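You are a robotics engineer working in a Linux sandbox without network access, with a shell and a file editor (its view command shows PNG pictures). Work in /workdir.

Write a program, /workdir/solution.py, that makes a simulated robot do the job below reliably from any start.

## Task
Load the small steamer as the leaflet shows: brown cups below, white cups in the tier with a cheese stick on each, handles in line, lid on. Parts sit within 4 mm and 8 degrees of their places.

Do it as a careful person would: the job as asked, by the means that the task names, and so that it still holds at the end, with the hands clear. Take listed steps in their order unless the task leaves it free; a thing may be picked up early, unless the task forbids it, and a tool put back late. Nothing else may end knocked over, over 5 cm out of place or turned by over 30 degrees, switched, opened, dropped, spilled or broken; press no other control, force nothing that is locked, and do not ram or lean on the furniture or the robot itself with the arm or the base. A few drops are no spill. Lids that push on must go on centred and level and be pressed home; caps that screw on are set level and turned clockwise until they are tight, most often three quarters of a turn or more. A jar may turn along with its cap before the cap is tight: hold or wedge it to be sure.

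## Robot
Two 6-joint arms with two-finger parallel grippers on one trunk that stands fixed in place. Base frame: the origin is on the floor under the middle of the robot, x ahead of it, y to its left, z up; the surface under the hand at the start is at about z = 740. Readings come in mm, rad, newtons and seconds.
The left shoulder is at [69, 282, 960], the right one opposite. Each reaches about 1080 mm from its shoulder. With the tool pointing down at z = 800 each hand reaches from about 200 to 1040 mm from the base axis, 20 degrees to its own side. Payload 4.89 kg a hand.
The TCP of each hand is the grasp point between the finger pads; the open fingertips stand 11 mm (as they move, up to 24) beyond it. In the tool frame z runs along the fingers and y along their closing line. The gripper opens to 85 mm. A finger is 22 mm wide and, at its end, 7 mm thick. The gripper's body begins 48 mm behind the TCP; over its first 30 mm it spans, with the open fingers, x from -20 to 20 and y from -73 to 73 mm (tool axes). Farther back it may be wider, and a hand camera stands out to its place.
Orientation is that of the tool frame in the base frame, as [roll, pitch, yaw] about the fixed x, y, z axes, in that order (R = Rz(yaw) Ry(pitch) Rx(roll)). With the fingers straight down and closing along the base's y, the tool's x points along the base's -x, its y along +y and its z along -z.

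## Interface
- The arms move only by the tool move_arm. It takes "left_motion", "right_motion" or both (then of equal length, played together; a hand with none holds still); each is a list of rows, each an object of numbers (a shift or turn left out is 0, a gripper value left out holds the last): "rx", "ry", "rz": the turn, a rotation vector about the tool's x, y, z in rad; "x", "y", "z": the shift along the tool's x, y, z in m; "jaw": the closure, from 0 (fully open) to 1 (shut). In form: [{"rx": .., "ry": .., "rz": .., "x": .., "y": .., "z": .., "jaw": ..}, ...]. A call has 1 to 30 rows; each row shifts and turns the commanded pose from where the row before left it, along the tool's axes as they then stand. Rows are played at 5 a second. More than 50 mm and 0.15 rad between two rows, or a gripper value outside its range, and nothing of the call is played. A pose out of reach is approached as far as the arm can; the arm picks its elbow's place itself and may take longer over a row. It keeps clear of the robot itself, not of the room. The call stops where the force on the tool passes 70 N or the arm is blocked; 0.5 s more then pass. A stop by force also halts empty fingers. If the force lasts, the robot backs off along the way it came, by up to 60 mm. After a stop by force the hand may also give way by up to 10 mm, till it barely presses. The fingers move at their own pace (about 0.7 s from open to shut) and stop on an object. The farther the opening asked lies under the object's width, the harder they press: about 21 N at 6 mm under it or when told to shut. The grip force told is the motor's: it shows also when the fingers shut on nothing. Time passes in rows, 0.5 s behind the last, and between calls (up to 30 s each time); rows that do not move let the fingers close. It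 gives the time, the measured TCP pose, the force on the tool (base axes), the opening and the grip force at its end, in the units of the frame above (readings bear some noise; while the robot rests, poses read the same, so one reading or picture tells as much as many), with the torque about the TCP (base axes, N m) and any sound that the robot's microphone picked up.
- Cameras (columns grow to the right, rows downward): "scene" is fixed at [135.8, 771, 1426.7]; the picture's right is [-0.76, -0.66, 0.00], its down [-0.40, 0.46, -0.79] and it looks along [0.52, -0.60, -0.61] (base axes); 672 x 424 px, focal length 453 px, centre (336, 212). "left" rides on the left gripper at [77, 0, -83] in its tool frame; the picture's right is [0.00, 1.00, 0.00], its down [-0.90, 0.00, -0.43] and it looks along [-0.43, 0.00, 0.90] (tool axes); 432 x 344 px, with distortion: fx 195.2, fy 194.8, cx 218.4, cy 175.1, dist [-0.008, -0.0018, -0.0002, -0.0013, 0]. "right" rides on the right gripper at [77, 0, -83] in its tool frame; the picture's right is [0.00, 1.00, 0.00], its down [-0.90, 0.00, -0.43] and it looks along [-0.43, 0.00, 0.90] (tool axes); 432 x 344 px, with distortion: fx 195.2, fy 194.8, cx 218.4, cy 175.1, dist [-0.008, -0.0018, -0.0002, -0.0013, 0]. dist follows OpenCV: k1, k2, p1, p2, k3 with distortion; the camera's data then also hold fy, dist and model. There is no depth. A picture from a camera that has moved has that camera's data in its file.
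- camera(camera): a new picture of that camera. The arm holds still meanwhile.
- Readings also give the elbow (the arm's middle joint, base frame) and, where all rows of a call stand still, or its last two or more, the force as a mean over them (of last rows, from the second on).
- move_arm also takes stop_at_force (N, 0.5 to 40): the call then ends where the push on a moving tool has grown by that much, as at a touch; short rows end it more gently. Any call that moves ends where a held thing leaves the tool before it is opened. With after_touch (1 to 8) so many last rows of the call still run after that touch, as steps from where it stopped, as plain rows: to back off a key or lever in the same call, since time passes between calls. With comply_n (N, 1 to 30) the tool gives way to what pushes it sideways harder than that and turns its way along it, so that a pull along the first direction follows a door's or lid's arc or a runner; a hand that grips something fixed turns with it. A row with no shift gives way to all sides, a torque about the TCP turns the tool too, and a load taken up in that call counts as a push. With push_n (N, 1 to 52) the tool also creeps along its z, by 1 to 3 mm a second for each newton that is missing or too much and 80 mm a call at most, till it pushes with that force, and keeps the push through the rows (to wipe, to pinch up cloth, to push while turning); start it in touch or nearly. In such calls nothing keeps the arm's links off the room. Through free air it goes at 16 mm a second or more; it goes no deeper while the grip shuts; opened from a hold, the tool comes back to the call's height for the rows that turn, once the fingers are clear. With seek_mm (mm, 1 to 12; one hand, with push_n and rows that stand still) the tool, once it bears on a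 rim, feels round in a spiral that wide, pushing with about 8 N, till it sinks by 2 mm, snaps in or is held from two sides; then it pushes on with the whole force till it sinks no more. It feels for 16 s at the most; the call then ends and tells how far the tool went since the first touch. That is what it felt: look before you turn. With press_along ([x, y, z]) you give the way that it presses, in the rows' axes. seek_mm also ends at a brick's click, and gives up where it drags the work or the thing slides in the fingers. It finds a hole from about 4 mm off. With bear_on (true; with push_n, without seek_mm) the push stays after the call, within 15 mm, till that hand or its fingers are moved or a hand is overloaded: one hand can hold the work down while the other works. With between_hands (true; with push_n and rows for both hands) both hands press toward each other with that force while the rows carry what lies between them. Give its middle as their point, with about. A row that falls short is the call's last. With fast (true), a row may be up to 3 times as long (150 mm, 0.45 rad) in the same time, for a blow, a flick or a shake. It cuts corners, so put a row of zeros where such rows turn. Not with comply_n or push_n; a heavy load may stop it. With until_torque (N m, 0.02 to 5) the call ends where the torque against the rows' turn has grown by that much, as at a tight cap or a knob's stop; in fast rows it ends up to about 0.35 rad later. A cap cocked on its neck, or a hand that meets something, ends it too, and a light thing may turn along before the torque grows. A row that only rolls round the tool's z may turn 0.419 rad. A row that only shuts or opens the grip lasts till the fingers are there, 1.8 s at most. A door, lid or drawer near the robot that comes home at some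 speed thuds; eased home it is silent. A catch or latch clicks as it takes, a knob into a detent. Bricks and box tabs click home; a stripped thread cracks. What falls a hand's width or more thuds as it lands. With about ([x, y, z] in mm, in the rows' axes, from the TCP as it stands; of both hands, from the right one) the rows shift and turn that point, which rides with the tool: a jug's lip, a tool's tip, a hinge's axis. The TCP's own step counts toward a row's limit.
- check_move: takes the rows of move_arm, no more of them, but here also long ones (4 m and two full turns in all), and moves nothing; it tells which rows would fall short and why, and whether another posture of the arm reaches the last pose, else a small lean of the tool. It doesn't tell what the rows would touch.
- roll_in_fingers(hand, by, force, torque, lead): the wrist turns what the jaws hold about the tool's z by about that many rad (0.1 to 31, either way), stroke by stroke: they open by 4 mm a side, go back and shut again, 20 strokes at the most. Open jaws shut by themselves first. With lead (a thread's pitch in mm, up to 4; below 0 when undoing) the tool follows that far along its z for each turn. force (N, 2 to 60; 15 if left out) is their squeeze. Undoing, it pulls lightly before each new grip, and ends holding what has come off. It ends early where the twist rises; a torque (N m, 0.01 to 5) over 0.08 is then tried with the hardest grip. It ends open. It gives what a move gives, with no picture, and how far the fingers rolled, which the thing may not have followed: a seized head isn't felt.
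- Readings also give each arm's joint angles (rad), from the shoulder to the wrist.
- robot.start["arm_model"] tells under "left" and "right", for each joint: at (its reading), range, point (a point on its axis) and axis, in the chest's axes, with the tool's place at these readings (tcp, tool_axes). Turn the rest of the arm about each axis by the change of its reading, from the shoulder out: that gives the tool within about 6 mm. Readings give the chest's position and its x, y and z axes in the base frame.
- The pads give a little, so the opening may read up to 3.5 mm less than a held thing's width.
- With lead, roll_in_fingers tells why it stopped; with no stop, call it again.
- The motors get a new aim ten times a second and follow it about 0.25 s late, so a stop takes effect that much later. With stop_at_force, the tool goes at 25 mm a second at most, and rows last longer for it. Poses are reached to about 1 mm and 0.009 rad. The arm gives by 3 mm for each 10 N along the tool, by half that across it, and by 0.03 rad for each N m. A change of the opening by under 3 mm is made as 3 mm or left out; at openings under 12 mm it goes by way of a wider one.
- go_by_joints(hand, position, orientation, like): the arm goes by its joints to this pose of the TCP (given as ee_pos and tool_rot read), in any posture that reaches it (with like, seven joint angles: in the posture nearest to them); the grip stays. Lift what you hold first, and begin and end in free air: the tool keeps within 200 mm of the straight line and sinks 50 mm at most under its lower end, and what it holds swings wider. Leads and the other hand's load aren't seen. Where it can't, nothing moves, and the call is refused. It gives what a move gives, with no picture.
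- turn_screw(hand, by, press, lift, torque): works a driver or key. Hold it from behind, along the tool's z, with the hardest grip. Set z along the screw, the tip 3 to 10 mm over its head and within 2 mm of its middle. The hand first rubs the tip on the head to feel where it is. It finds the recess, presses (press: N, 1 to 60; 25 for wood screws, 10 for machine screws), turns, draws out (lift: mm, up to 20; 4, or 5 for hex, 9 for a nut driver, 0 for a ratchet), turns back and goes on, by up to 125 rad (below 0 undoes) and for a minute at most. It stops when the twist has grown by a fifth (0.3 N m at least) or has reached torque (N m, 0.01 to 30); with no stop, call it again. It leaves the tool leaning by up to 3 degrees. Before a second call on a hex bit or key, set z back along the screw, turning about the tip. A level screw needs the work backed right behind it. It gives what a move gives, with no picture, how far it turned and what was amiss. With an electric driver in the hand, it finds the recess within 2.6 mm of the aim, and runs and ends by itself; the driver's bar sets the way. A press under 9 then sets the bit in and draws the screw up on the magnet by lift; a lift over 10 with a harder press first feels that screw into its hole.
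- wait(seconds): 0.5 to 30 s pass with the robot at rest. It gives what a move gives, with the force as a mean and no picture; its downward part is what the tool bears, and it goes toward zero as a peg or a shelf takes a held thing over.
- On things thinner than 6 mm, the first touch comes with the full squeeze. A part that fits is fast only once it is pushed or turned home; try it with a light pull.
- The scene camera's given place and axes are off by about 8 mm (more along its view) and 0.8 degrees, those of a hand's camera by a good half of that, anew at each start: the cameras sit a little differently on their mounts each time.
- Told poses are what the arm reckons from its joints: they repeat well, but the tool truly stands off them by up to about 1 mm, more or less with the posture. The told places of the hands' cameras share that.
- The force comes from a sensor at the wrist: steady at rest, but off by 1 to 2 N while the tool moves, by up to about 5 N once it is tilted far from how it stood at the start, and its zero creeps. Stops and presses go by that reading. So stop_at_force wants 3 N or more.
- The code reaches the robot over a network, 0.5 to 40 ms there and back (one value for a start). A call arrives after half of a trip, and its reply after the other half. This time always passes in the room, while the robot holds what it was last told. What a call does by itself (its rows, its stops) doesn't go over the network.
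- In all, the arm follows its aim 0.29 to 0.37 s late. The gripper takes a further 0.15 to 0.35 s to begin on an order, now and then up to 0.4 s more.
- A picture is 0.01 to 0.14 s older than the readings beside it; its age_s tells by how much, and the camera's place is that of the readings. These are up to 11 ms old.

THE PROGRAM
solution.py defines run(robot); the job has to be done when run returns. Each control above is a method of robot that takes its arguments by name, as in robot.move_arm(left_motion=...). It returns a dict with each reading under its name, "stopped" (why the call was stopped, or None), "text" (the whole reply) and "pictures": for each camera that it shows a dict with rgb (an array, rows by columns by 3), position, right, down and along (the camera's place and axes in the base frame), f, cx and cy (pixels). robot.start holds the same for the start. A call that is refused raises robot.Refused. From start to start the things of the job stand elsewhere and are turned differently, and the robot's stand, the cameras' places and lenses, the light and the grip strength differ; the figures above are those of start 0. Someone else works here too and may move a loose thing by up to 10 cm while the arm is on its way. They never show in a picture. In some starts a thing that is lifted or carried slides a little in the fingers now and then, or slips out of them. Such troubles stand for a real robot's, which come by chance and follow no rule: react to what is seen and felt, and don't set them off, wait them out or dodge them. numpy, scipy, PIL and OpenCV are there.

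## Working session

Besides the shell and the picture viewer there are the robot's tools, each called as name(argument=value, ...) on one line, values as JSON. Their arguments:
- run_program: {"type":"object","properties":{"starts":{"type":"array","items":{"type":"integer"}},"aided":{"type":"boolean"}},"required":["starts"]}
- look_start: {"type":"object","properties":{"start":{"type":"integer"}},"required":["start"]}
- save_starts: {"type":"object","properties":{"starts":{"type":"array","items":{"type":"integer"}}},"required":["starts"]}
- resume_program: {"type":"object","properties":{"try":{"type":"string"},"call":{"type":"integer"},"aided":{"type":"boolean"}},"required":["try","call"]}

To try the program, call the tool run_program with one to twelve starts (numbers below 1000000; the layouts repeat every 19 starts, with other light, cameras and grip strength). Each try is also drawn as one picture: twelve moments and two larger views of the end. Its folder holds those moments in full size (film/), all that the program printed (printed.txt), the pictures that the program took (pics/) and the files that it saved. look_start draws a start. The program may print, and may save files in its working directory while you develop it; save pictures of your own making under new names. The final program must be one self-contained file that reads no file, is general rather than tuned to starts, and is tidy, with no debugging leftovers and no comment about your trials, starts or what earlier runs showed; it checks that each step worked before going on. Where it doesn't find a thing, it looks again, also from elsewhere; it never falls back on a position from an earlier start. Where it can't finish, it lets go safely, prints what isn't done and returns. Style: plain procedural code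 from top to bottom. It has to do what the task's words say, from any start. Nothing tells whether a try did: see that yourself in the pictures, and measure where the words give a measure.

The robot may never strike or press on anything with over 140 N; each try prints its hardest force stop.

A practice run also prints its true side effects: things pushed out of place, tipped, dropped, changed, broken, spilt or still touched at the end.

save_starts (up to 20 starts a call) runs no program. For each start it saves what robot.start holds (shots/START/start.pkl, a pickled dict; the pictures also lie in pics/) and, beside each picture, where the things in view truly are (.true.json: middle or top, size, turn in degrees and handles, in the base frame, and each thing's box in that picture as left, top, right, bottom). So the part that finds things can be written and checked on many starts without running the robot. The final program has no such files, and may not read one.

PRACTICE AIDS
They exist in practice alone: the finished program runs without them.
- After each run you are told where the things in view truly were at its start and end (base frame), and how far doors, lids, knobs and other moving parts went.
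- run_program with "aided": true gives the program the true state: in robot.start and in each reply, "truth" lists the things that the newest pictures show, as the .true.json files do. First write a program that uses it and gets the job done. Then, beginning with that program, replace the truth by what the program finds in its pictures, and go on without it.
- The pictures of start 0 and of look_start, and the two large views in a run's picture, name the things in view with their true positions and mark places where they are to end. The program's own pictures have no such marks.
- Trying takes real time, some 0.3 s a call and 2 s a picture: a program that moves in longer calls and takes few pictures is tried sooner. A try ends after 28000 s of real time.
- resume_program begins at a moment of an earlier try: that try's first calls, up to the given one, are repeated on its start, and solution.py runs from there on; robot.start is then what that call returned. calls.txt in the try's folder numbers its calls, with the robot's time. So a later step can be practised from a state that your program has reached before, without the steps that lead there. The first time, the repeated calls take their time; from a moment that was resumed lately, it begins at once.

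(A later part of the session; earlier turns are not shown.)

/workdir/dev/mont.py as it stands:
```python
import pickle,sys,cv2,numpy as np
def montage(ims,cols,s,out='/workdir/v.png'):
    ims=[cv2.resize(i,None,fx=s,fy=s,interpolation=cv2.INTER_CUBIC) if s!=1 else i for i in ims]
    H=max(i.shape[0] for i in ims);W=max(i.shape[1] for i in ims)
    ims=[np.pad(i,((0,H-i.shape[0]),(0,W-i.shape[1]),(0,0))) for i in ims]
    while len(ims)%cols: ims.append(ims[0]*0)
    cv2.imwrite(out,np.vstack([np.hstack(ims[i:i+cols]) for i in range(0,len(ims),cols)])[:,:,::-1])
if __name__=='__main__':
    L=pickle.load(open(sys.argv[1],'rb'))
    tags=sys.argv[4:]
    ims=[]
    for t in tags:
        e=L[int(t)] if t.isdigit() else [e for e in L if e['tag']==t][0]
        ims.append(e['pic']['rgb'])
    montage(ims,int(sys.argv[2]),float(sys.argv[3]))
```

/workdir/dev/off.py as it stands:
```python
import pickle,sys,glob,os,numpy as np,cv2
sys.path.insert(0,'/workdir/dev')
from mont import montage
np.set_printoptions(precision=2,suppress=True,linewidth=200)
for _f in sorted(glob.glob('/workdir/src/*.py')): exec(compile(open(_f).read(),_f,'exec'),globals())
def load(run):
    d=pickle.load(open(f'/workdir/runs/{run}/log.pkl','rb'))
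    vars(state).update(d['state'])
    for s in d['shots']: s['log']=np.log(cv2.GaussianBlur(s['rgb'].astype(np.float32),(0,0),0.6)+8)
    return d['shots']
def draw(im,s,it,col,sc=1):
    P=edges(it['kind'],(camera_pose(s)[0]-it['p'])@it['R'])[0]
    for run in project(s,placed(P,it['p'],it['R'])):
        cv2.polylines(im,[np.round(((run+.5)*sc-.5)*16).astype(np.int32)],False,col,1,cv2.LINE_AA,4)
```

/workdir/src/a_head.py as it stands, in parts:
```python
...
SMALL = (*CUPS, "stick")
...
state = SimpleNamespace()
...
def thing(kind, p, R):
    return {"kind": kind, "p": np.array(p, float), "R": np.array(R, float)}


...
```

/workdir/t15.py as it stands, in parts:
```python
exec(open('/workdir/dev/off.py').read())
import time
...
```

```bash
cd /workdir && cut -c1-210 runs/010_start0/trace.txt | head -150
```

```text
[ 42 s17 104]   - GONE white cup [544.8 336.9 770.3] [0.81, 0.86] err[-77.8 429.7   5.6] tilt 81/0
[ 42 s17 104]   + NEW white cup [ 628.8 -248.2  752. ] [0.48, 1.0] err[112.8  -6.2   0. ] tilt 0/0
[ 42 s17 104]   + NEW white cup [ 626.7 -107.7  752. ] [0.4, 1.0] err[-0.3 -0.7  0. ] tilt 0/0
[ 42 s17 104]   + NEW white cup [ 553.6 -128.3  752. ] [0.54, 1.0] err[-0.4 -0.3  0. ] tilt 0/0
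[ 42 s17 104]   + NEW white cup [ 628.7 -327.2  752. ] [0.36, 1.0] err[106.7   3.8   0. ] tilt 0/0
[ 42 s17 104]   + NEW white cup [ 515.8 -241.4  752. ] [0.57, 1.0] err[-0.2  0.6  0. ] tilt 0/0
[ 42 s17 104]   + NEW white cup [ 521.5 -330.7  752. ] [0.54, 1.0] err[-0.5  0.3  0. ] tilt 0/0
[ 42 s17 104] STOCK [1, 1, 1, 6, 6, 6] 36.0
[ 43 s17 117] PICK left brown cup [550.3 323.8 752. ] handicap 0.0 tilt 0 w 48.6
[ 46 s18 120]   item [ 2.3 -0.3  0. ] brown cup [552.6 323.4 752. ] [0.76, 0.86] err[1.6 0.4 0. ] tilt 0/0 
[ 49 s18 127]   jaw 41.1 -> 48.0 20.1 N z 790.2 F [0.6, 0.7, 0.1]
[ 53 s19 133]   load [ 0.7  0.2 -0.2] [-0.1 -2.2  0. ] brown cup [828.  108.  902.5] 0.76 err[ 0.4 -0.4  0.5] tilt 3/1
[ 53 s19 133]   meas True [ 0.3  0.2 -0.4] err[ 0.3 -0.2  0.1] yaw+0 tilt 0/0 [57, 51, 48]
[ 57 s19 142]   jaw 54.6 -> 54.2 0.0 N z 861.1 F [0.4, 0.8, 0.1]
[ 60 s20 144]   meas True [-0.1 -0.3  0.1] err[ 0.2 -0.5  0.2] yaw+0 tilt 0/0 [52, 56, 52]
[ 60 s20 144]   + NEW white cup [729.9  82.4 821.3] [0.19, 1.0] err[102.9 189.4  69.3] tilt 0/0
[ 60 s20 144]   item [1.6 1.1 0.1] brown cup [829.8 109.1 821.3] [0.86, 0.87] err[ 1.8  0.1 -0.7] tilt 0/0 GOAL d[ 1.7  1.4 -0. ] yaw-0.0
[ 60 s20 144] PICK left brown cup [530.2 421.2 752. ] handicap 0.0 tilt 5 w 48.6
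[ 63 s21 149]   item [1.5 1.  0. ] brown cup [531.7 422.2 752. ] [0.74, 0.88] err[0.7 0.2 0. ] tilt 0/0 
[ 66 s21 156]   jaw 41.1 -> 49.1 19.9 N z 790.8 F [-0.3, 1.1, -0.3]
[ 70 s22 163]   load [-0.6 -0.2  1.1] [ 0.3 -2.5  0. ] brown cup [827.9  46.2 899.2] 0.84 err[ 0.6 -1.3  0.2] tilt 2/0
[ 70 s22 163]   meas True [-0.2  0.1  0.3] err[ 0.1 -0.4  0.5] yaw+0 tilt 0/0 [47, 37, 35]
[ 74 s22 171]   jaw 54.6 -> 54.2 0.0 N z 861.0 F [0.6, 0.8, -0.1]
[ 77 s23 173]   meas True [-0.1 -0.  -0.2] err[-0.1 -0.4  0.3] yaw+0 tilt 0/0 [42, 40, 38]
[ 77 s23 173]   item [-0.8  0.1 -0.2] brown cup [827.2  47.7 821.4] [0.85, 0.81] err[-0.8 -0.3 -0.6] tilt 0/0 GOAL d[-0.7  0.1  0. ] yaw+0.0
[ 77 s23 173] PICK left brown cup [515.2 507.9 752. ] handicap 0.0 tilt 0 w 48.6
[ 80 s24 179]   item [ 0.  -0.2  0. ] brown cup [515.3 507.6 752. ] [0.87, 0.78] err[0.3 0.6 0. ] tilt 0/0 
[ 83 s24 187]   jaw 41.1 -> 49.5 20.1 N z 789.5 F [0.4, 0.5, -0.2]
[ 87 s25 193]   load [-1.7  0.1 -1.1] [ 0.1 -2.6  0. ] brown cup [775.4 134.8 904.3] 0.87 err[ 0.2 -0.5  1.3] tilt 3/1
[ 87 s25 193]   meas True [-0.1  0.1  0.3] err[-0.1 -0.3  0.7] yaw-0 tilt 0/0 [26, 17, 17]
[ 91 s25 201]   jaw 54.6 -> 54.2 0.1 N z 860.0 F [0.3, 0.6, -0.3]
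[ 94 s26 203]   meas True [ 0.2 -0.   0.1] err[ 0.1 -0.3  0.8] yaw+0 tilt 0/0 [34, 28, 27]
[ 94 s26 203]   item [0.6 0.2 0.1] brown cup [776.5 137.9 821.9] [0.91, 0.69] err[ 0.5 -0.1 -0.1] tilt 0/0 GOAL d[ 0.5  0.2 -0. ] yaw+0.0
[ 94 s26 203] PICK left brown cup [628.3 482.4 752. ] handicap 0.0 tilt 5 w 48.6
[ 97 s27 209]   item [0.5 1.2 0. ] brown cup [628.8 483.6 752. ] [0.78, 0.85] err[-0.2 80.6  0. ] tilt 0/0 
[100 s27 216]   jaw 41.1 -> 49.5 20.5 N z 789.6 F [0.6, 0.1, -0.7]
[104 s28 222]   load [-1.6 -0.  -0.3] [ 0.1 -2.3 -0. ] brown cup [776.8  17.2 903.5] 0.76 err[-50.9 -30.2  81.5] tilt 2/0
[104 s28 222]   meas True [-0.5 -0.1 -0.2] err[-0.4 -0.4  0.6] yaw+0 tilt 0/0 [40, 23, 23]
[108 s28 230]   jaw 54.6 -> 55.0 0.0 N z 860.0 F [0.6, 0.2, 0.1]
[111 s29 232]   meas True [ 0.1 -0.  -0. ] err[-0.3 -0.4  0.6] yaw+0 tilt 0/0 [31, 24, 23]
[111 s29 232]   + NEW white cup [759.2  22.2 839.9] [0.51, 0.78] err[118.1 133.7  75.3] tilt 81/0
[111 s29 232]   + NEW white cup [794.4  10.1 839.9] [0.61, 0.95] err[180.9 111.   75.3] tilt 81/0
[111 s29 232]   + NEW white cup [754.7 136.4 839.9] [0.6, 0.82] err[113.6 238.8  75.3] tilt 81/0
[111 s29 232]   + NEW white cup [842.7  91.2 839.9] [0.5, 0.9] err[225.9 187.6  75.3] tilt 81/0
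[111 s29 232]   + NEW white cup [808.5  73.7 839.9] [0.68, 1.0] err[166.8 182.3  75.3] tilt 81/0
[111 s29 232]   - GONE white cup [744.8  83.2 821.7] [0.21, 0.98] err[117.8 190.2  69.7] tilt 0/0
[111 s29 232]   item [ 0.1  0.3 -0. ] brown cup [775.7  17.9 821.7] [0.92, 0.43] err[-52.3 -30.1  -0.3] tilt 0/0 GOAL d[ 0.   0.3 -0. ] yaw+0.0
[111 s29 232] PICK left brown cup [630.8 322.9 752. ] handicap 0.15 tilt 0 w 48.6
[114 s30 244]   item [-1.6  0.7  0. ] brown cup [629.2 323.6 752. ] [0.84, 0.46] err[0.2 0.6 0. ] tilt 0/0 
[117 s30 251]   jaw 41.1 -> 48.0 20.3 N z 792.5 F [0.2, 0.0, 0.1]
[121 s31 257]   load [-2.3  0.1 -0.5] [-0.8 -2.8  0. ] brown cup [722.9 106.5 902.8] 0.8 err[-1.  -0.7 -0.2] tilt 3/1
[121 s31 257]   meas True [ 0.5  0.1 -0.1] err[ 0.2 -0.3  0.4] yaw+0 tilt 0/0 [27, 13, 13]
[125 s31 266]   jaw 54.6 -> 54.2 0.0 N z 863.3 F [0.4, 0.6, -0.1]
[128 s32 268]   meas True [-0.3  0.1  0.3] err[-0.1 -0.2  0.7] yaw+0 tilt 0/0 [26, 23, 23]
[128 s32 268]   + NEW white cup [743.1 101.1 840.1] [0.65, 0.99] err[129.5 201.9  75.4] tilt 81/0
[128 s32 268]   + NEW white cup [800.7 139.6 840.1] [0.55, 0.99] err[187.2 252.7  75.4] tilt 81/0
[128 s32 268]   + NEW white cup [711.2  93.  840.1] [0.62, 0.87] err[ 74.7 188.6  75.4] tilt 81/0
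[128 s32 268]   - GONE white cup [842.9  91.5 840.1] [0.5, 0.9] err[226.2 187.9  75.4] tilt 81/0
[128 s32 268]   item [0.3 2.1 0.3] brown cup [724.5 109.7 821.8] [0.94, 0.37] err[-0.5  0.7 -0.2] tilt 0/0 GOAL d[ 0.6  2.  -0. ] yaw+0.0
[128 s32 268] PICK left brown cup [629.6 402.9 752. ] handicap 0.0 tilt 0 w 48.6
[131 s33 282]   item [-1.2  0.1  0. ] brown cup [628.4 403.  752. ] [0.76, 0.83] err[-0.6 -0.   0. ] tilt 0/0 
[134 s33 288]   jaw 41.1 -> 49.5 20.4 N z 789.7 F [0.7, 0.7, -0.1]
[139 s34 294]   load [-1.5  0.2 -0.5] [ 0.2 -2.3 -0. ] brown cup [654.2 239.3 832.5] 0.78 err[ 0.5 -0.5  0.4] tilt 3/0
[143 s34 302]   jaw 54.6 -> 55.0 0.0 N z 790.2 F [1.0, 0.5, -0.1]
[146 s35 304]   item [-0.9 -0.1  0. ] brown cup [651.5 238.9 752. ] [0.79, 0.83] err[-0.5 -0.1  0. ] tilt 0/0 
[146 s35 304] PICK left brown cup [651.5 238.9 752. ] handicap 0.0 tilt 0 w 48.6
[148 s36 308]   item [3.  0.1 0. ] brown cup [654.6 238.9 752. ] [0.79, 0.8] err[ 2.6 -0.1  0. ] tilt 0/0 
[151 s36 316]   jaw 41.1 -> 49.5 20.2 N z 790.2 F [0.7, 0.6, -0.1]
[154 s37 318]   load [ 1.4  0.1 -0.3] [ 0.  -1.6  0. ] brown cup [650.3 239.6 832.7] 0.77 err[-0.1 -0.3  0.6] tilt 2/0
[158 s37 326]   jaw 54.6 -> 55.0 0.0 N z 790.2 F [0.4, 0.3, 0.1]
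[161 s38 328]   item [-0.6  0.   0. ] brown cup [651.9 239.  752. ] [0.79, 0.84] err[-0.1 -0.   0. ] tilt 0/0 
[161 s38 328] PICK left brown cup [651.9 239.  752. ] handicap 0.0 tilt 0 w 48.6
[163 s39 332]   item [2.3 0.7 0. ] brown cup [654.2 239.7 752. ] [0.78, 0.82] err[2.2 0.7 0. ] tilt 0/0 
[166 s39 339]   jaw 41.1 -> 49.5 20.2 N z 790.2 F [0.6, 0.8, -0.6]
[169 s40 341]   load [ 0.7  0.1 -0.1] [ 0.2 -1.7  0. ] brown cup [651.3 239.5 832.1] 0.78 err[ 0.9 -0.3  0.1] tilt 2/0
[173 s40 349]   jaw 54.6 -> 55.0 0.1 N z 790.6 F [0.6, 0.2, -0.2]
[176 s41 352]   item [-1.6  0.4  0. ] brown cup [650.9 239.4 752. ] [0.79, 0.84] err[-1.1  0.4  0. ] tilt 0/0 
[176 s41 352] PICK left brown cup [650.9 239.4 752. ] handicap 0.0 tilt 0 w 48.6
[178 s42 356]   item [ 2.5 -0.3  0. ] brown cup [653.4 239.1 752. ] [0.77, 0.8] err[1.4 0.1 0. ] tilt 0/0 
[181 s42 363]   jaw 41.1 -> 49.5 20.2 N z 790.4 F [1.1, 0.4, 0.3]
[184 s43 365]   load [ 1.7 -0.  -0. ] [ 0.2 -1.6  0. ] brown cup [650.6 239.8 831.8] 0.76 err[0.3 0.  0.8] tilt 1/1
[188 s43 374]   jaw 54.6 -> 55.0 0.3 N z 790.6 F [0.4, 0.6, -0.2]
[191 s44 376]   item [-1.1  0.4  0. ] brown cup [651.3 239.4 752. ] [0.79, 0.83] err[-0.7  0.4  0. ] tilt 0/0 
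[191 s44 376] PICK left brown cup [651.3 239.4 752. ] handicap 0.0 tilt 0 w 48.6
[193 s45 380]   item [2.8 0.5 0. ] brown cup [654.  239.9 752. ] [0.78, 0.81] err[2.  0.9 0. ] tilt 0/0 
[196 s45 387]   jaw 41.1 -> 49.5 20.8 N z 790.1 F [0.8, 0.3, -0.3]
[199 s46 390]   load [ 1.1  0.1 -0.3] [ 0.1 -1.5  0. ] brown cup [651.3 240.1 833. ] 0.77 err[-0.   0.2  1. ] tilt 1/1
[203 s46 398]   jaw 54.6 -> 55.0 0.0 N z 790.5 F [0.5, 0.2, 0.1]
[206 s47 400]   item [-0.8 -0.   0. ] brown cup [651.6 239.  752. ] [0.79, 0.84] err[-0.4 -0.   0. ] tilt 0/0 
[206 s47 400] PICK left brown cup [651.6 239.  752. ] handicap 0.0 tilt 0 w 48.6
[208 s48 404]   item [0.8 0.5 0. ] brown cup [652.4 239.4 752. ] [0.7, 0.85] err[0.4 0.4 0. ] tilt 0/0 
[211 s48 412]   jaw 41.1 -> 49.5 20.0 N z 789.7 F [0.5, 0.0, -0.2]
[214 s49 414]   load [-0.4  0.1 -0.7] [ 0.4 -2.   0. ] brown cup [652.3 239.1 832.7] 0.78 err[0.7 0.4 0.6] tilt 2/0
[218 s49 422]   jaw 54.6 -> 55.0 0.0 N z 789.8 F [0.4, 0.4, -0.2]
[221 s50 425]   item [-1.2 -0.5  0. ] brown cup [651.2 238.5 752. ] [0.78, 0.85] err[-0.8 -0.5  0. ] tilt 0/0 
[221 s50 425] PICK left brown cup [651.2 238.5 752. ] handicap 0.0 tilt 0 w 48.6
[223 s51 429]   item [2.4 0.6 0. ] brown cup [653.6 239.1 752. ] [0.78, 0.81] err[1.6 0.1 0. ] tilt 0/0 
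[226 s51 436]   jaw 41.1 -> 49.5 20.4 N z 789.5 F [0.6, 0.1, 0.3]
[229 s52 438]   load [ 0.6  0.1 -0.5] [-0.1 -2.  -0. ] brown cup [652.4 239.4 832.9] 0.76 err[ 1.  -0.5 -0.2] tilt 2/0
[233 s52 446]   jaw 54.6 -> 55.0 0.0 N z 790.1 F [0.8, 0.0, -0.2]
[236 s53 449]   item [-0.8  0.3  0. ] brown cup [651.6 239.2 752. ] [0.78, 0.84] err[-0.4  0.2  0. ] tilt 0/0 
[236 s53 449] PICK left brown cup [651.6 239.2 752. ] handicap 0.0 tilt 0 w 48.6
[238 s54 453]   item [ 2.4 -0.   0. ] brown cup [654.  239.2 752. ] [0.78, 0.81] err[2.  0.2 0. ] tilt 0/0 
[241 s54 460]   jaw 41.1 -> 49.5 20.8 N z 790.4 F [0.4, 0.3, 2.0]
[244 s55 463]   load [ 0.9  0.1 -0. ] [ 0.3 -2.  -0. ] brown cup [652.  239.  832.6] 0.77 err[0.4 0.2 0.6] tilt 2/0
[248 s55 471]   jaw 54.6 -> 55.0 0.1 N z 790.5 F [0.4, 0.2, -0.2]
[251 s56 474]   item [-0.8  0.   0. ] brown cup [651.6 239.  752. ] [0.78, 0.84] err[-0.4 -0.   0. ] tilt 0/0 
[251 s56 474] PICK left brown cup [651.6 239.  752. ] handicap 0.0 tilt 0 w 48.6
[253 s57 478]   item [2.5 0.4 0. ] brown cup [654.1 239.4 752. ] [0.79, 0.81] err[2.1 0.4 0. ] tilt 0/0 
[256 s57 485]   jaw 41.1 -> 49.5 20.5 N z 790.3 F [0.5, 0.2, -0.4]
[259 s58 487]   load [ 1.5  0.1 -0.1] [ 0.3 -1.6 -0. ] brown cup [650.5 239.3 831.6] 0.78 err[ 0.  -0.6  0.6] tilt 2/0
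[263 s58 495]   jaw 54.6 -> 55.0 0.0 N z 790.7 F [0.4, 1.1, -0.6]
[266 s59 497]   item [-0.9  0.   0. ] brown cup [651.5 239.  752. ] [0.8, 0.83] err[-0.5 -0.   0. ] tilt 0/0 
[266 s59 497] PICK left brown cup [651.5 239.  752. ] handicap 0.0 tilt 0 w 48.6
[268 s60 502]   item [ 2.4 -0.3  0. ] brown cup [653.9 238.7 752. ] [0.78, 0.81] err[ 1.9 -0.3  0. ] tilt 0/0 
[271 s60 509]   jaw 41.1 -> 49.5 20.3 N z 789.9 F [0.7, 0.2, -0.2]
[274 s61 511]   load [ 1.  -0.1 -0.5] [ 0.5 -1.9 -0. ] brown cup [651.6 239.3 833.1] 0.78 err[ 0.2 -0.4  1.1] tilt 2/1
[278 s61 519]   jaw 54.6 -> 55.0 0.1 N z 790.3 F [0.3, 0.6, -0.8]
[281 s62 521]   item [-0.5  0.2  0. ] brown cup [651.9 239.2 752. ] [0.78, 0.85] err[-1.1  0.2  0. ] tilt 0/0 
[281 s62 521] PICK left brown cup [651.9 239.2 752. ] handicap 0.0 tilt 0 w 48.6
[283 s63 526]   item [ 2.6 -0.   0. ] brown cup [654.6 239.1 752. ] [0.78, 0.81] err[1.6 0.1 0. ] tilt 0/0 
[286 s63 533]   jaw 41.1 -> 49.5 20.5 N z 790.6 F [0.5, 0.5, 2.4]
[289 s64 535]   load [1.5 0.1 0.1] [ 0.6 -1.6  0. ] brown cup [651.2 239.7 831.6] 0.77 err[-0.2 -0.1  0.6] tilt 2/0
[293 s64 543]   jaw 54.6 -> 55.0 0.1 N z 790.8 F [0.7, 0.2, -0.4]
[296 s65 545]   item [-1.3 -0.   0. ] brown cup [651.1 238.9 752. ] [0.79, 0.83] err[-0.9 -0.1  0. ] tilt 0/0 
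[296 s65 545] PICK left brown cup [651.1 238.9 752. ] handicap 0.0 tilt 0 w 48.6
[298 s66 549]   item [ 2.5 -0.3  0. ] brown cup [653.6 238.6 752. ] [0.78, 0.81] err[ 1.6 -0.4  0. ] tilt 0/0 
[301 s66 557]   jaw 41.1 -> 49.5 21.1 N z 790.8 F [0.2, 0.3, -0.8]
[304 s67 559]   load [1.4 0.1 0.4] [-0.  -1.6  0. ] brown cup [651.6 238.9 831.4] 0.77 err[ 0.2 -0.   0.4] tilt 1/0
[308 s67 567]   jaw 54.6 -> 55.0 0.1 N z 791.2 F [0.3, 0.5, 0.0]
[311 s68 570]   item [-1.1  0.5  0. ] brown cup [651.3 239.4 752. ] [0.79, 0.83] err[-0.7 -0.6  0. ] tilt 0/0 
[311 s68 570] PICK left brown cup [651.3 239.4 752. ] handicap 0.0 tilt 0 w 48.6
[313 s69 574]   item [ 2.7 -0.1  0. ] brown cup [654.  239.3 752. ] [0.78, 0.82] err[ 2.  -0.7  0. ] tilt 0/0 
[316 s69 581]   jaw 41.1 -> 49.5 19.9 N z 789.9 F [0.4, 0.5, -0.3]
[319 s70 583]   load [ 0.5  0.  -0.6] [ 0.1 -2.  -0. ] brown cup [652.4 239.  831.8] 0.78 err[-0.2  0.2  0.8] tilt 2/1
[323 s70 591]   jaw 54.6 -> 55.0 0.1 N z 790.2 F [1.0, 0.3, -0.8]
[326 s71 594]   item [-0.5  0.1  0. ] brown cup [651.9 239.  752. ] [0.78, 0.84] err[-0.1  0.   0. ] tilt 0/0 
[326 s71 594] PICK left brown cup [651.9 239.  752. ] handicap 0.0 tilt 0 w 48.6
[328 s72 598]   item [2.  0.7 0. ] brown cup [653.9 239.7 752. ] [0.77, 0.81] err[1.9 0.7 0. ] tilt 0/0 
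[331 s72 605]   jaw 41.1 -> 49.5 20.6 N z 790.4 F [0.7, 0.6, -0.5]
[334 s73 607]   load [0.8 0.1 0. ] [ 0.2 -1.7  0. ] brown cup [652.  239.2 832. ] 0.77 err[ 0.6 -0.6  1. ] tilt 2/0
[338 s73 615]   jaw 54.6 -> 54.2 0.1 N z 790.6 F [0.6, 0.8, -0.4]
[341 s74 617]   item [-0.7  0.6  0. ] brown cup [651.8 239.6 752. ] [0.79, 0.84] err[-1.2  0.6  0. ] tilt 0/0 
[341 s74 617] PICK left brown cup [651.8 239.6 752. ] handicap 0.0 tilt 0 w 48.6
[343 s75 622]   item [ 2.8 -0.1  0. ] brown cup [654.6 239.4 752. ] [0.78, 0.82] err[1.6 0.4 0. ] tilt 0/0 
[346 s75 629]   jaw 41.1 -> 49.1 20.8 N z 790.1 F [0.6, 0.4, 0.0]
[349 s76 632]   load [ 0.9  0.  -0.2] [ 0.4 -1.8 -0. ] brown cup [651.5 239.7 831.7] 0.77 err[ 1.  -0.1  0.7] tilt 2/0
[353 s76 639]   jaw 54.6 -> 54.2 0.2 N z 790.2 F [0.6, 0.5, -0.3]
[356 s77 642]   item [-0.9  0.3  0. ] brown cup [651.5 239.3 752. ] [0.78, 0.83] err[-0.5  0.3  0. ] tilt 0/0 
[356 s77 642] PICK left brown cup [651.5 239.3 752. ] handicap 0.0 tilt 0 w 48.6
```

```bash
cd /workdir && grep -n -m1 -B12 TROUBLE runs/010_start0/trace.txt | cut -c1-200; echo ...; awk '/TROUBLE/{f=1} f' runs/010_start0/trace.txt | grep -v "white cup" | cut -c1-220 | head -90
```

```text
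172-[413 s88 737]   jaw 54.6 -> 55.0 0.1 N z 789.4 F [0.7, 0.4, 0.0]
173-[416 s89 739]   item [-0.9 -0.6  0. ] brown cup [651.5 238.4 752. ] [0.79, 0.84] err[-0.5 -0.6  0. ] tilt 0/0 
174-[416 s89 739] PICK left brown cup [651.5 238.4 752. ] handicap 0.0 tilt 0 w 48.6
175-[418 s90 744]   item [2.4 0.2 0. ] brown cup [653.9 238.6 752. ] [0.78, 0.81] err[ 1.9 -0.4  0. ] tilt 0/0 
176-[421 s90 751]   jaw 41.1 -> 48.8 20.2 N z 790.4 F [0.2, 0.7, 0.2]
177-[424 s91 753]   load [1.1 0.2 0.1] [ 0.2 -1.6 -0. ] brown cup [651.5 239.5 831.9] 0.77 err[ 0.1 -0.4  0.9] tilt 2/1
178-[428 s91 761]   jaw 54.6 -> 55.0 0.1 N z 790.5 F [0.6, 0.6, -0.4]
179-[431 s92 764]   item [-0.6 -0.   0. ] brown cup [651.8 239.  752. ] [0.81, 0.84] err[-1.2 -0.   0. ] tilt 0/0 
180-[431 s92 764] PICK left brown cup [651.8 239.  752. ] handicap 0.0 tilt 0 w 48.6
181-[433 s93 768]   item [ 2.6 -0.3  0. ] brown cup [654.5 238.6 752. ] [0.79, 0.81] err[ 1.5 -0.4  0. ] tilt 0/0 
182-[436 s93 775]   jaw 41.1 -> 48.4 19.9 N z 789.8 F [0.3, 0.6, 0.4]
183-[437 s93 775]   STOP stopped in row 5 (left hand): the held thing left the tool; the commanded pose is now the measured one [653.7, 238.6, 858.5] [0.3, 0.7, -1.0] 37.8
184:[439 s94 778] TROUBLE the brown cup has slipped out
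...
[439 s94 778] TROUBLE the brown cup has slipped out
[439 s94 778] RECOVER brown cup
[443 s95 788]   meas True [-0.8  0.9 -0.5] err[-1.   0.7  0.2] yaw-0 tilt 0/0 [27, 19, 19]
[443 s95 788]   + NEW brown cup [654.4 252.5 752. ] [0.83, 0.81] err[-0.6  1.5  0. ] tilt 0/0
[444 s95 807] PICK left brown cup [654.4 252.5 752. ] handicap 0.0 tilt 0 w 48.6
[447 s96 810]   item [ 2.2 -1.4  0. ] brown cup [656.6 251.1 752. ] [0.76, 0.87] err[1.6 0.1 0. ] tilt 0/0 
[450 s96 818]   jaw 41.1 -> 49.1 20.1 N z 789.3 F [0.4, 0.7, -0.5]
[453 s97 820]   load [ 1.4  0.3 -1.3] [ 0.1 -1.5 -0. ] brown cup [650.9 239.1 833.3] 0.73 err[-0.4 -0.1  1.3] tilt 2/0
[457 s97 828]   jaw 54.6 -> 55.4 0.1 N z 789.7 F [0.4, 0.6, -0.4]
[460 s98 831]   item [2.2 0.4 0. ] brown cup [654.7 239.4 752. ] [0.75, 0.86] err[1.7 0.4 0. ] tilt 0/0 
[460 s98 831] PICK left brown cup [654.7 239.4 752. ] handicap 0.0 tilt 0 w 48.6
[462 s99 835]   item [-0.3 -0.1  0. ] brown cup [654.4 239.3 752. ] [0.76, 0.86] err[1.4 0.3 0. ] tilt 0/0 
[465 s99 843]   jaw 41.1 -> 49.1 20.6 N z 790.6 F [0.3, 0.5, 0.4]
[468 s100 845]   load [ 0.6  0.2 -0.1] [ 0.2 -1.7 -0. ] brown cup [652.8 238.7 831.9] 0.74 err[ 0.3 -0.5  0.9] tilt 2/1
[472 s100 853]   jaw 54.6 -> 55.4 0.0 N z 790.8 F [0.2, 0.1, -0.1]
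[475 s101 856]   item [1.5 0.3 0. ] brown cup [653.9 239.3 752. ] [0.74, 0.85] err[0.9 0.3 0. ] tilt 0/0 
[475 s101 856] PICK left brown cup [653.9 239.3 752. ] handicap 0.0 tilt 0 w 48.6
[477 s102 860]   item [ 0.1 -0.5  0. ] brown cup [654.  238.7 752. ] [0.76, 0.86] err[ 1.  -0.3  0. ] tilt 0/0 
[480 s102 867]   jaw 41.1 -> 48.8 20.9 N z 789.2 F [0.5, 0.5, -0.1]
[483 s103 869]   load [ 0.4  0.2 -1.2] [ 0.1 -1.3 -0. ] brown cup [652.4 238.7 833.6] 0.72 err[ 0.1 -0.4  0.6] tilt 1/1
[487 s103 877]   jaw 54.6 -> 55.0 0.0 N z 789.3 F [0.3, 0.3, -0.4]
[490 s104 880]   item [1.4 0.2 0. ] brown cup [653.9 239.2 752. ] [0.75, 0.86] err[0.9 0.2 0. ] tilt 0/0 
[490 s104 880] PICK left brown cup [653.9 239.2 752. ] handicap 0.0 tilt 0 w 48.6
[492 s105 884]   item [0.4 0.1 0. ] brown cup [654.2 239.3 752. ] [0.76, 0.86] err[1.2 0.3 0. ] tilt 0/0 
[495 s105 891]   jaw 41.1 -> 48.8 20.4 N z 789.6 F [0.3, 0.8, -0.7]
[498 s106 893]   load [ 0.9  0.  -1.1] [ 0.3 -1.4 -0. ] brown cup [652.  238.5 832.3] 0.72 err[-0.4  0.4  0.2] tilt 2/0
[502 s106 902]   jaw 54.6 -> 55.0 0.0 N z 789.6 F [0.4, 0.6, -0.1]
[505 s107 904]   item [2.8 0.6 0. ] brown cup [655.2 239.5 752. ] [0.77, 0.87] err[1.2 0.5 0. ] tilt 0/0 
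[505 s107 904] PICK left brown cup [655.2 239.5 752. ] handicap 0.0 tilt 0 w 48.6
[507 s108 909]   item [0.1 0.  0. ] brown cup [655.3 239.5 752. ] [0.75, 0.87] err[1.3 0.5 0. ] tilt 0/0 
[510 s108 916]   jaw 41.1 -> 48.8 20.0 N z 789.7 F [0.6, 0.1, -0.2]
[513 s109 918]   load [ 0.7  0.  -0.7] [ 0.2 -1.7 -0. ] brown cup [652.3 238.6 832.3] 0.73 err[-0.1 -0.4  0.3] tilt 2/0
[517 s109 926]   jaw 54.6 -> 55.0 0.0 N z 789.9 F [0.7, 0.6, -0.4]
[520 s110 929]   item [1.8 0.4 0. ] brown cup [654.3 239.4 752. ] [0.74, 0.85] err[1.3 0.4 0. ] tilt 0/0 
[520 s110 929] PICK left brown cup [654.3 239.4 752. ] handicap 0.0 tilt 0 w 48.6
[522 s111 933]   item [-0.  0.  0.] brown cup [654.3 239.4 752. ] [0.76, 0.86] err[1.3 0.4 0. ] tilt 0/0 
[525 s111 940]   jaw 41.1 -> 48.8 20.2 N z 789.9 F [0.2, 0.2, 0.1]
[528 s112 943]   load [ 1.7  0.1 -0.8] [ 0.2 -1.4  0. ] brown cup [651.1 237.8 832.5] 0.72 err[-0.3 -0.4  0.5] tilt 1/0
[532 s112 951]   jaw 54.6 -> 55.0 0.0 N z 790.0 F [0.0, 0.2, 0.1]
[535 s113 953]   item [1.8 0.6 0. ] brown cup [654.2 239.5 752. ] [0.76, 0.86] err[1.2 0.5 0. ] tilt 0/0 
[535 s113 953] PICK left brown cup [654.2 239.5 752. ] handicap 0.0 tilt 0 w 48.6
[537 s114 958]   item [-0.1  0.2  0. ] brown cup [654.1 239.7 752. ] [0.76, 0.87] err[1.1 0.7 0. ] tilt 0/0 
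[540 s114 965]   jaw 41.1 -> 48.8 19.5 N z 789.8 F [0.4, 0.6, -0.3]
[543 s115 968]   load [ 1.1  0.1 -0.6] [ 0.1 -1.5  0. ] brown cup [651.2 239.  832.5] 0.72 err[-0.2 -0.1  0.5] tilt 2/0
[547 s115 976]   jaw 54.6 -> 55.0 0.1 N z 790.0 F [0.5, 0.9, -0.1]
[550 s116 978]   item [1.9 0.4 0. ] brown cup [654.4 239.4 752. ] [0.74, 0.85] err[1.4 0.4 0. ] tilt 0/0 
[550 s116 978] PICK left brown cup [654.4 239.4 752. ] handicap 0.0 tilt 0 w 48.6
[552 s117 983]   item [-0.4  0.1  0. ] brown cup [653.9 239.5 752. ] [0.75, 0.86] err[0.9 0.5 0. ] tilt 0/0 
[555 s117 990]   jaw 41.1 -> 48.8 20.0 N z 789.3 F [0.6, 0.8, 0.0]
[558 s118 993]   load [ 0.9  0.2 -0.8] [-0.1 -1.5  0. ] brown cup [651.9 239.5 832.2] 0.72 err[0.5 0.4 0.2] tilt 2/0
[562 s118 1001]   jaw 54.6 -> 55.0 0.1 N z 789.6 F [0.6, 0.6, -0.6]
[565 s119 1003]   item [1.6 0.3 0. ] brown cup [654.1 239.2 752. ] [0.74, 0.85] err[1.1 0.2 0. ] tilt 0/0 
[565 s119 1003] PICK left brown cup [654.1 239.2 752. ] handicap 0.0 tilt 0 w 48.6
[567 s120 1008]   item [-0.1 -0.   0. ] brown cup [654.  239.2 752. ] [0.75, 0.87] err[1.  0.2 0. ] tilt 0/0 
[570 s120 1015]   jaw 41.1 -> 48.4 20.8 N z 789.9 F [0.3, 0.3, -0.2]
[573 s121 1017]   load [ 0.6  0.1 -1. ] [ 0.  -1.7  0. ] brown cup [651.7 239.  833.5] 0.72 err[ 0.3 -0.2  0.4] tilt 2/1
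[577 s121 1025]   jaw 54.6 -> 54.2 0.1 N z 789.7 F [-0.2, 0.6, 0.4]
[580 s122 1028]   item [1.5 0.8 0. ] brown cup [654.  239.7 752. ] [0.75, 0.85] err[ 1.  -0.3  0. ] tilt 0/0 
[580 s122 1028] PICK left brown cup [654.  239.7 752. ] handicap 0.0 tilt 0 w 48.6
[582 s123 1032]   item [0.3 0.5 0. ] brown cup [654.2 240.3 752. ] [0.76, 0.86] err[1.2 0.3 0. ] tilt 0/0 
[585 s123 1039]   jaw 41.1 -> 48.4 20.6 N z 790.4 F [0.1, 0.4, 1.8]
[588 s124 1042]   load [ 1.8  0.3 -0.5] [-0.2 -1.4 -0. ] brown cup [650.4 238.9 832.6] 0.72 err[ 0.1 -0.3  0.6] tilt 1/0
[592 s124 1050]   jaw 54.6 -> 54.2 0.0 N z 790.3 F [0.9, 0.6, -0.4]
[595 s125 1052]   item [1.5 0.6 0. ] brown cup [654.  239.5 752. ] [0.74, 0.85] err[2.  0.5 0. ] tilt 0/0 
[595 s125 1052] PICK left brown cup [654.  239.5 752. ] handicap 0.0 tilt 0 w 48.6
[597 s126 1056]   item [ 0.1 -0.2  0. ] brown cup [654.  239.4 752. ] [0.76, 0.87] err[2.  0.4 0. ] tilt 0/0 
[600 s126 1064]   jaw 41.1 -> 48.4 20.7 N z 790.5 F [0.6, -0.2, 2.6]
[603 s127 1066]   load [ 1.4  0.1 -0. ] [ 0.  -1.9  0. ] brown cup [651.  238.3 832. ] 0.72 err[-0.4  0.1  1. ] tilt 2/0
[607 s127 1074]   jaw 54.6 -> 54.2 0.2 N z 790.8 F [0.4, 0.5, 0.1]
[610 s128 1076]   item [1.3 0.5 0. ] brown cup [653.7 239.5 752. ] [0.74, 0.86] err[0.7 0.5 0. ] tilt 0/0 
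[610 s128 1076] PICK left brown cup [653.7 239.5 752. ] handicap 0.0 tilt 0 w 48.6
[612 s129 1080]   item [ 0.4 -0.3  0. ] brown cup [654.2 239.2 752. ] [0.76, 0.87] err[1.2 0.2 0. ] tilt 0/0 
[615 s129 1088]   jaw 41.1 -> 48.0 20.7 N z 790.3 F [0.6, 0.8, 0.2]
[618 s130 1090]   load [-2.4 -0.1  2.5] [-0.3 -4.9 -0. ] brown cup [654.6 239.4 829.3] 0.71 err[ 3.5  0.8 -1.8] tilt 5/0
[622 s130 1098]   jaw 54.6 -> 54.2 0.1 N z 791.7 F [0.8, 0.3, 0.0]
[625 s131 1101]   item [-3.8 -1.7  0. ] brown cup [648.7 237.2 752. ] [0.77, 0.86] err[-0.3 -0.8  0. ] tilt 0/0 
[625 s131 1101] PICK left brown cup [648.7 237.2 752. ] handicap 0.0 tilt 5 w 48.6
[627 s132 1105]   item [2.3 1.1 0. ] brown cup [651.  238.3 752. ] [0.75, 0.85] err[2.  0.3 0. ] tilt 0/0 
[630 s132 1112]   jaw 41.1 -> 48.0 19.7 N z 790.7 F [0.8, -0.1, -0.1]
[633 s133 1114]   load [ 0.9  0.2 -0. ] [-0.1 -2.   0. ] brown cup [651.7 239.  832.1] 0.74 err[ 0.3 -0.2  1. ] tilt 2/1
[637 s133 1122]   jaw 54.6 -> 54.2 0.0 N z 791.1 F [0.2, -0.4, 0.4]
[640 s134 1125]   item [ 0.1 -0.5  0. ] brown cup [652.5 238.5 752. ] [0.75, 0.85] err[-0.5 -0.5  0. ] tilt 0/0 
[640 s134 1125] PICK left brown cup [652.5 238.5 752. ] handicap 0.0 tilt 5 w 48.6
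[642 s135 1129]   item [2.1 1.1 0. ] brown cup [654.6 239.6 752. ] [0.73, 0.85] err[1.6 0.6 0. ] tilt 0/0 
[645 s135 1136]   jaw 41.1 -> 48.0 20.3 N z 790.1 F [0.6, 0.3, 0.0]
[648 s136 1138]   load [ 1.4  0.3 -0.1] [-0.2 -1.7  0. ] brown cup [650.7 238.8 832. ] 0.74 err[0.3 0.6 0. ] tilt 2/0
[652 s136 1146]   jaw 54.6 -> 54.2 0.1 N z 790.6 F [0.8, 0.0, 0.1]
[655 s137 1148]   item [-1.2 -1.1  0. ] brown cup [651.2 237.9 752. ] [0.78, 0.86] err[-0.8 -1.1  0. ] tilt 0/0 
[655 s137 1148] PICK left brown cup [651.2 237.9 752. ] handicap 0.0 tilt 5 w 48.6
[657 s138 1152]   item [2.2 1.1 0. ] brown cup [653.4 239.  752. ] [0.74, 0.85] err[ 1.4 -0.   0. ] tilt 0/0 
```

```bash
cd /workdir && awk '/TROUBLE/{n++} n>=2' runs/010_start0/trace.txt | grep -v "white cup" | cut -c1-200 | head -75; grep -c PICK runs/010_start0/trace.txt; grep STOP runs/010_start0/trace.txt | cut -c1-200
```

```text
[693 s145 1210] TROUBLE the brown cup has slipped out
[693 s145 1210] RECOVER brown cup
[696 s146 1213]   meas True [ 0.8 -1.2  0.3] err[-0.2 -0.5  0.5] yaw+0 tilt 0/0 [27, 13, 12]
[698 s147 1224]   + NEW brown cup [645.4 252.9 752. ] [0.83, 0.54] err[ 0.4 -0.1  0. ] tilt 0/0
[698 s147 1224] PICK left brown cup [645.4 252.9 752. ] handicap 0.3 tilt 5 w 48.6
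[701 s148 1228]   item [-1.5 -0.5  0. ] brown cup [643.8 252.4 752. ] [0.78, 0.83] err[-1.2 -0.6  0. ] tilt 0/0 
[704 s148 1235]   jaw 41.1 -> 48.4 20.3 N z 794.4 F [0.8, -0.6, 0.3]
[708 s149 1240]   load [-0.4 -0.1 -1.3] [ 0.4 -1.4  0. ] brown cup [725.1  47.  903.1] 0.79 err[-0.2 -0.1  1.1] tilt 1/0
[708 s149 1240]   meas True [0.2 0.1 0.6] err[ 0.  -0.4  1. ] yaw+0 tilt 0/0 [22, 9, 9]
[712 s149 1248]   jaw 54.6 -> 54.2 0.0 N z 865.0 F [0.8, -0.3, -0.1]
[715 s150 1250]   meas True [-0.3  0.3 -0.3] err[-0.3 -0.   0.7] yaw+0 tilt 0/0 [17, 9, 9]
[715 s150 1250]   item [-0.3  0.3 -0.3] brown cup [723.8  47.9 821.8] [0.78, 0.83] err[-1.2 -0.1 -0.2] tilt 0/0 GOAL d[0. 0. 0.] yaw+0.0
[717 s151 1259]   meas True [ 0.2 -0.3  0.2] err[-0.1 -0.3  0.9] yaw+0 tilt 0/0 [20, 10, 9]
[717 s151 1259]   - GONE brown cup [828.6 109.4 822. ] [0.82, 0.89] err[0.6 0.4 0. ] tilt 0/0
[717 s151 1259] TROUBLE a brown cup is missing
[717 s151 1259] RECOVER brown cup
[720 s152 1278]   meas False [0. 0. 0.] err[-0.1 -0.3  0.9] yaw+0 tilt 0/0 [20, 18, 8]
[722 s153 1280]   meas True [-1.1  0.9 -0.2] err[-1.2  0.6  0.7] yaw-0 tilt 0/0 [22, 20, 11]
[725 s154 1291]   meas False [0. 0. 0.] err[-1.2  0.6  0.7] yaw-0 tilt 0/0 [20, 16, 6]
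[725 s154 1291]   + NEW brown cup [829.7 108.  821.8] [0.86, 0.83] err[ 1.7 -1.  -0.2] tilt 0/0
[726 s154 1307] PICK right brown cup [726.   48.  821.8] handicap 0.3 tilt 5 w 48.6
[728 s155 1312]   meas True [ 0.7  0.  -0.2] err[-0.6  0.6  0.5] yaw-0 tilt 0/0 [21, 8, 8]
[728 s155 1312]   item [-2.2  1.  -0.2] brown cup [723.8  49.  821.6] [0.84, 0.79] err[-1.2  1.  -0.4] tilt 0/0 GOAL d[ 0.4  0.3 -0. ] yaw-0.0
[731 s155 1325]   jaw 41.1 -> 49.5 19.8 N z 864.4 F [0.4, 0.0, 0.2]
[734 s156 1327]   load [ 0.8  0.2 -1.7] [ 0.5 -0.3 -0. ] brown cup [723.7  49.1 903.1] 0.79 err[-1.2  2.3  2.1] tilt 1/0
[734 s156 1327]   meas True [-0.1 -0.3  0.2] err[-0.6  0.3  0.6] yaw-0 tilt 0/0 [25, 8, 7]
[738 s156 1334]   jaw 54.6 -> 54.2 0.0 N z 864.6 F [0.2, 0.1, 0.6]
[741 s157 1337]   meas True [-0.3 -0.1 -0.2] err[-0.9  0.3  0.5] yaw-0 tilt 0/0 [18, 8, 7]
[741 s157 1337]   item [ 0.2 -1.1 -0.2] brown cup [723.5  47.3 821.6] [0.85, 0.81] err[-1.5  1.3 -0.4] tilt 0/0 GOAL d[ 0.5 -1.2 -0. ] yaw-0.0
[744 s158 1354]   meas False [0. 0. 0.] err[-0.9  0.3  0.5] yaw-0 tilt 0/0 [21, 7, 6]
[746 s159 1356]   meas True [ 0.5 -0.4  0.2] err[-0.4 -0.2  0.7] yaw+0 tilt 0/0 [26, 10, 9]
[749 s160 1367]   meas False [0. 0. 0.] err[-0.4 -0.2  0.7] yaw+0 tilt 0/0 [21, 7, 6]
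[751 s161 1376]   meas True [-1.   0.7 -0.8] err[-1.3  0.5 -0.1] yaw-0 tilt 0/0 [21, 11, 11]
[752 s161 1391] PICK left tier [779.1 392.9 755.6] handicap 0.0 tilt 0 w 4.0
[755 s162 1395]   meas True [ 0.2 -0.6  0.6] err[ 0.3 -0.6  0.6] yaw+0 tilt 0/0 [58, 62, 58]
[755 s162 1395]   item [ 0.2 -0.6  0.6] tier [779.3 392.4 756.2] 0 err[ 0.3 -0.6  0.6] yaw+0 tilt 0/0 
[758 s162 1399]   jaw 0.0 -> 4.3 18.6 N z 810.8 F [1.4, 0.7, -0.2]
[762 s163 1405] TROUBLE the tier does not show in the fingers
[762 s163 1405] RECOVER tier
[765 s164 1409]   load [1.1 0.1 2. ] [-1.  -0.5  0.5] tier [657.7 423.2 799.2] [38, 46, 38] err[ 0.9 -0.2 -0.4] yaw+0 tilt 1/1
[769 s164 1418]   jaw 20.0 -> 19.9 0.0 N z 811.0 F [1.0, -0.5, -0.1]
[772 s165 1420]   meas True [ 0.  -0.3  0.5] err[-0.  -0.9  0.5] yaw-0 tilt 0/0 [57, 63, 57]
[772 s165 1420]   item [ 0.  -0.3  0.5] tier [658.  424.1 756.1] 0 err[-0.  -0.9  0.5] yaw-0 tilt 0/0 
[775 s166 1424]   meas True [ 1.3 -1.3  0.6] err[-0.1 -0.8  0.5] yaw+0 tilt 0/0 [21, 15, 15]
[775 s166 1424]   - GONE brown cup [776.2 136.4 821.6] [0.85, 0.85] err[ 0.2 -1.6 -0.4] tilt 0/0
[775 s166 1424] PICK left tier [658.  424.1 756.1] handicap 0.0 tilt 0 w 4.0
[778 s167 1438]   meas True [ 0.  -0.2  0.1] err[-0.  -1.   0.6] yaw-0 tilt 0/0 [58, 61, 58]
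[778 s167 1438]   item [ 0.  -0.2  0.1] tier [658.  424.  756.2] 0 err[-0.  -1.   0.6] yaw-0 tilt 0/0 
[781 s167 1443]   jaw 0.0 -> 4.3 18.4 N z 811.4 F [1.1, 0.7, 0.1]
[785 s168 1448] TROUBLE the tier does not show in the fingers
[785 s168 1448] RECOVER tier
[788 s169 1452]   load [1.3 0.1 2.5] [-0.9 -0.8  1.6] tier [657.9 424.  797.6] [36, 47, 36] err[ 1.1 -0.6  0. ] yaw+0 tilt 1/1
[792 s169 1461]   jaw 20.0 -> 19.9 0.0 N z 811.6 F [0.9, 0.4, 0.1]
[795 s170 1463]   meas True [0.3 0.6 0.5] err[0.2 0.  0.5] yaw+0 tilt 0/0 [60, 63, 60]
[795 s170 1463]   item [0.3 0.6 0.5] tier [658.2 425.  756.1] 0 err[0.2 0.  0.5] yaw+0 tilt 0/0 
[799 s171 1473]   meas True [-1.   1.6 -0.2] err[-1.   0.8  0.3] yaw-0 tilt 0/0 [22, 20, 11]
[799 s171 1473]   + NEW brown cup [775.5 138.1 821.4] [0.83, 0.84] err[-0.5  0.1 -0.6] tilt 0/0
[800 s171 1488] PICK left tier [658.2 425.  756.1] handicap 0.0 tilt 0 w 4.0
[803 s172 1492]   meas True [ 0.1 -0.4  0. ] err[ 0.3 -0.3  0.6] yaw+0 tilt 0/0 [58, 61, 57]
[803 s172 1492]   item [ 0.1 -0.4  0. ] tier [658.3 424.7 756.2] 0 err[ 0.3 -0.3  0.6] yaw+0 tilt 0/0 
[806 s172 1498]   jaw 0.0 -> 4.3 18.3 N z 811.6 F [1.2, 0.5, 0.1]
[810 s173 1503] TROUBLE the tier does not show in the fingers
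[810 s173 1503] RECOVER tier
[813 s174 1507]   load [1.1 0.2 2.6] [-1.  -0.6  0.8] tier [657.8 422.9 797.9] [36, 47, 36] err[ 1.1 -0.6 -0.7] yaw+0 tilt 1/1
[817 s174 1516]   jaw 20.0 -> 19.9 0.1 N z 811.7 F [0.8, 0.2, -0.1]
[820 s175 1518]   meas True [ 0.1 -0.5  0.9] err[ 0.1 -0.1  0.9] yaw-0 tilt 0/0 [60, 63, 60]
[820 s175 1518]   item [ 0.1 -0.5  0.9] tier [658.1 423.9 756.5] 0 err[ 0.1 -0.1  0.9] yaw-0 tilt 0/0 
[823 s176 1523]   meas True [ 1.  -1.7 -0. ] err[-0.  -0.8  0.3] yaw+0 tilt 0/0 [20, 12, 11]
[823 s176 1523]   - GONE brown cup [725.4  45.6 821.4] [0.95, 0.56] err[ 0.4 -0.4 -0.6] tilt 0/0
[823 s176 1523] PICK left tier [658.1 423.9 756.5] handicap 0.0 tilt 0 w 4.0
[826 s177 1535]   meas True [ 0.6  0.1 -0.7] err[0.6 0.  0.2] yaw-0 tilt 0/0 [57, 61, 56]
[826 s177 1535]   item [ 0.6  0.1 -0.7] tier [658.6 424.  755.8] 0 err[0.6 0.  0.2] yaw-0 tilt 0/0 
[829 s177 1540]   jaw 0.0 -> 4.3 18.5 N z 810.7 F [1.0, 0.9, -0.1]
[833 s178 1545] TROUBLE the tier does not show in the fingers
[833 s178 1545] RECOVER tier
51
[437 s93 775]   STOP stopped in row 5 (left hand): the held thing left the tool; the commanded pose is now the measured one [653.7, 238.6, 858.5] [0.3, 0.7, -1.0] 37.8
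[691 s144 1207]   STOP stopped in row 5 (left hand): the held thing left the tool; the commanded pose is now the measured one [655.0, 239.6, 862.6] [0.1, -0.1, -0.3] 37.4
[891 s192 1662]   STOP stopped in row 1 (left hand): the held thing left the tool; the commanded pose is now the measured one [562.5, 475.2, 861.8] [0.0, 0.1, 0.1] 0.0
```

```bash
cd /workdir && cat > t18.py <<'E'
exec(open('/workdir/dev/off.py').read())
S=load(sys.argv[1])
ims=[]
for i in map(int,sys.argv[4:]):
    s=S[i]; sc=float(sys.argv[3]); im=cv2.resize(s['rgb'],None,fx=sc,fy=sc,interpolation=cv2.INTER_CUBIC)
    state.mount=s['mount']
    if os.environ.get('D'):
        for t in s['things']:
            if t['kind'] in SMALL+('lid',): draw(im,s,t,(255,0,255),sc)
        if s['held'] and s['held'][1]['kind']!='tier':
            l=s['held'][1]; draw(im,s,thing(l['kind'],s['p']+s['R']@l['p'],s['R']@l['R']),(0,255,255),sc)
    cv2.putText(im,str(i),(4,18),0,0.6,(255,255,0),2)
    ims.append(im)
montage(ims,int(sys.argv[2]),1)
E
python3 t18.py 010_start0 3 1.3 18 19 20 31 32 151 152 162 163
```

```text
(no output)
```

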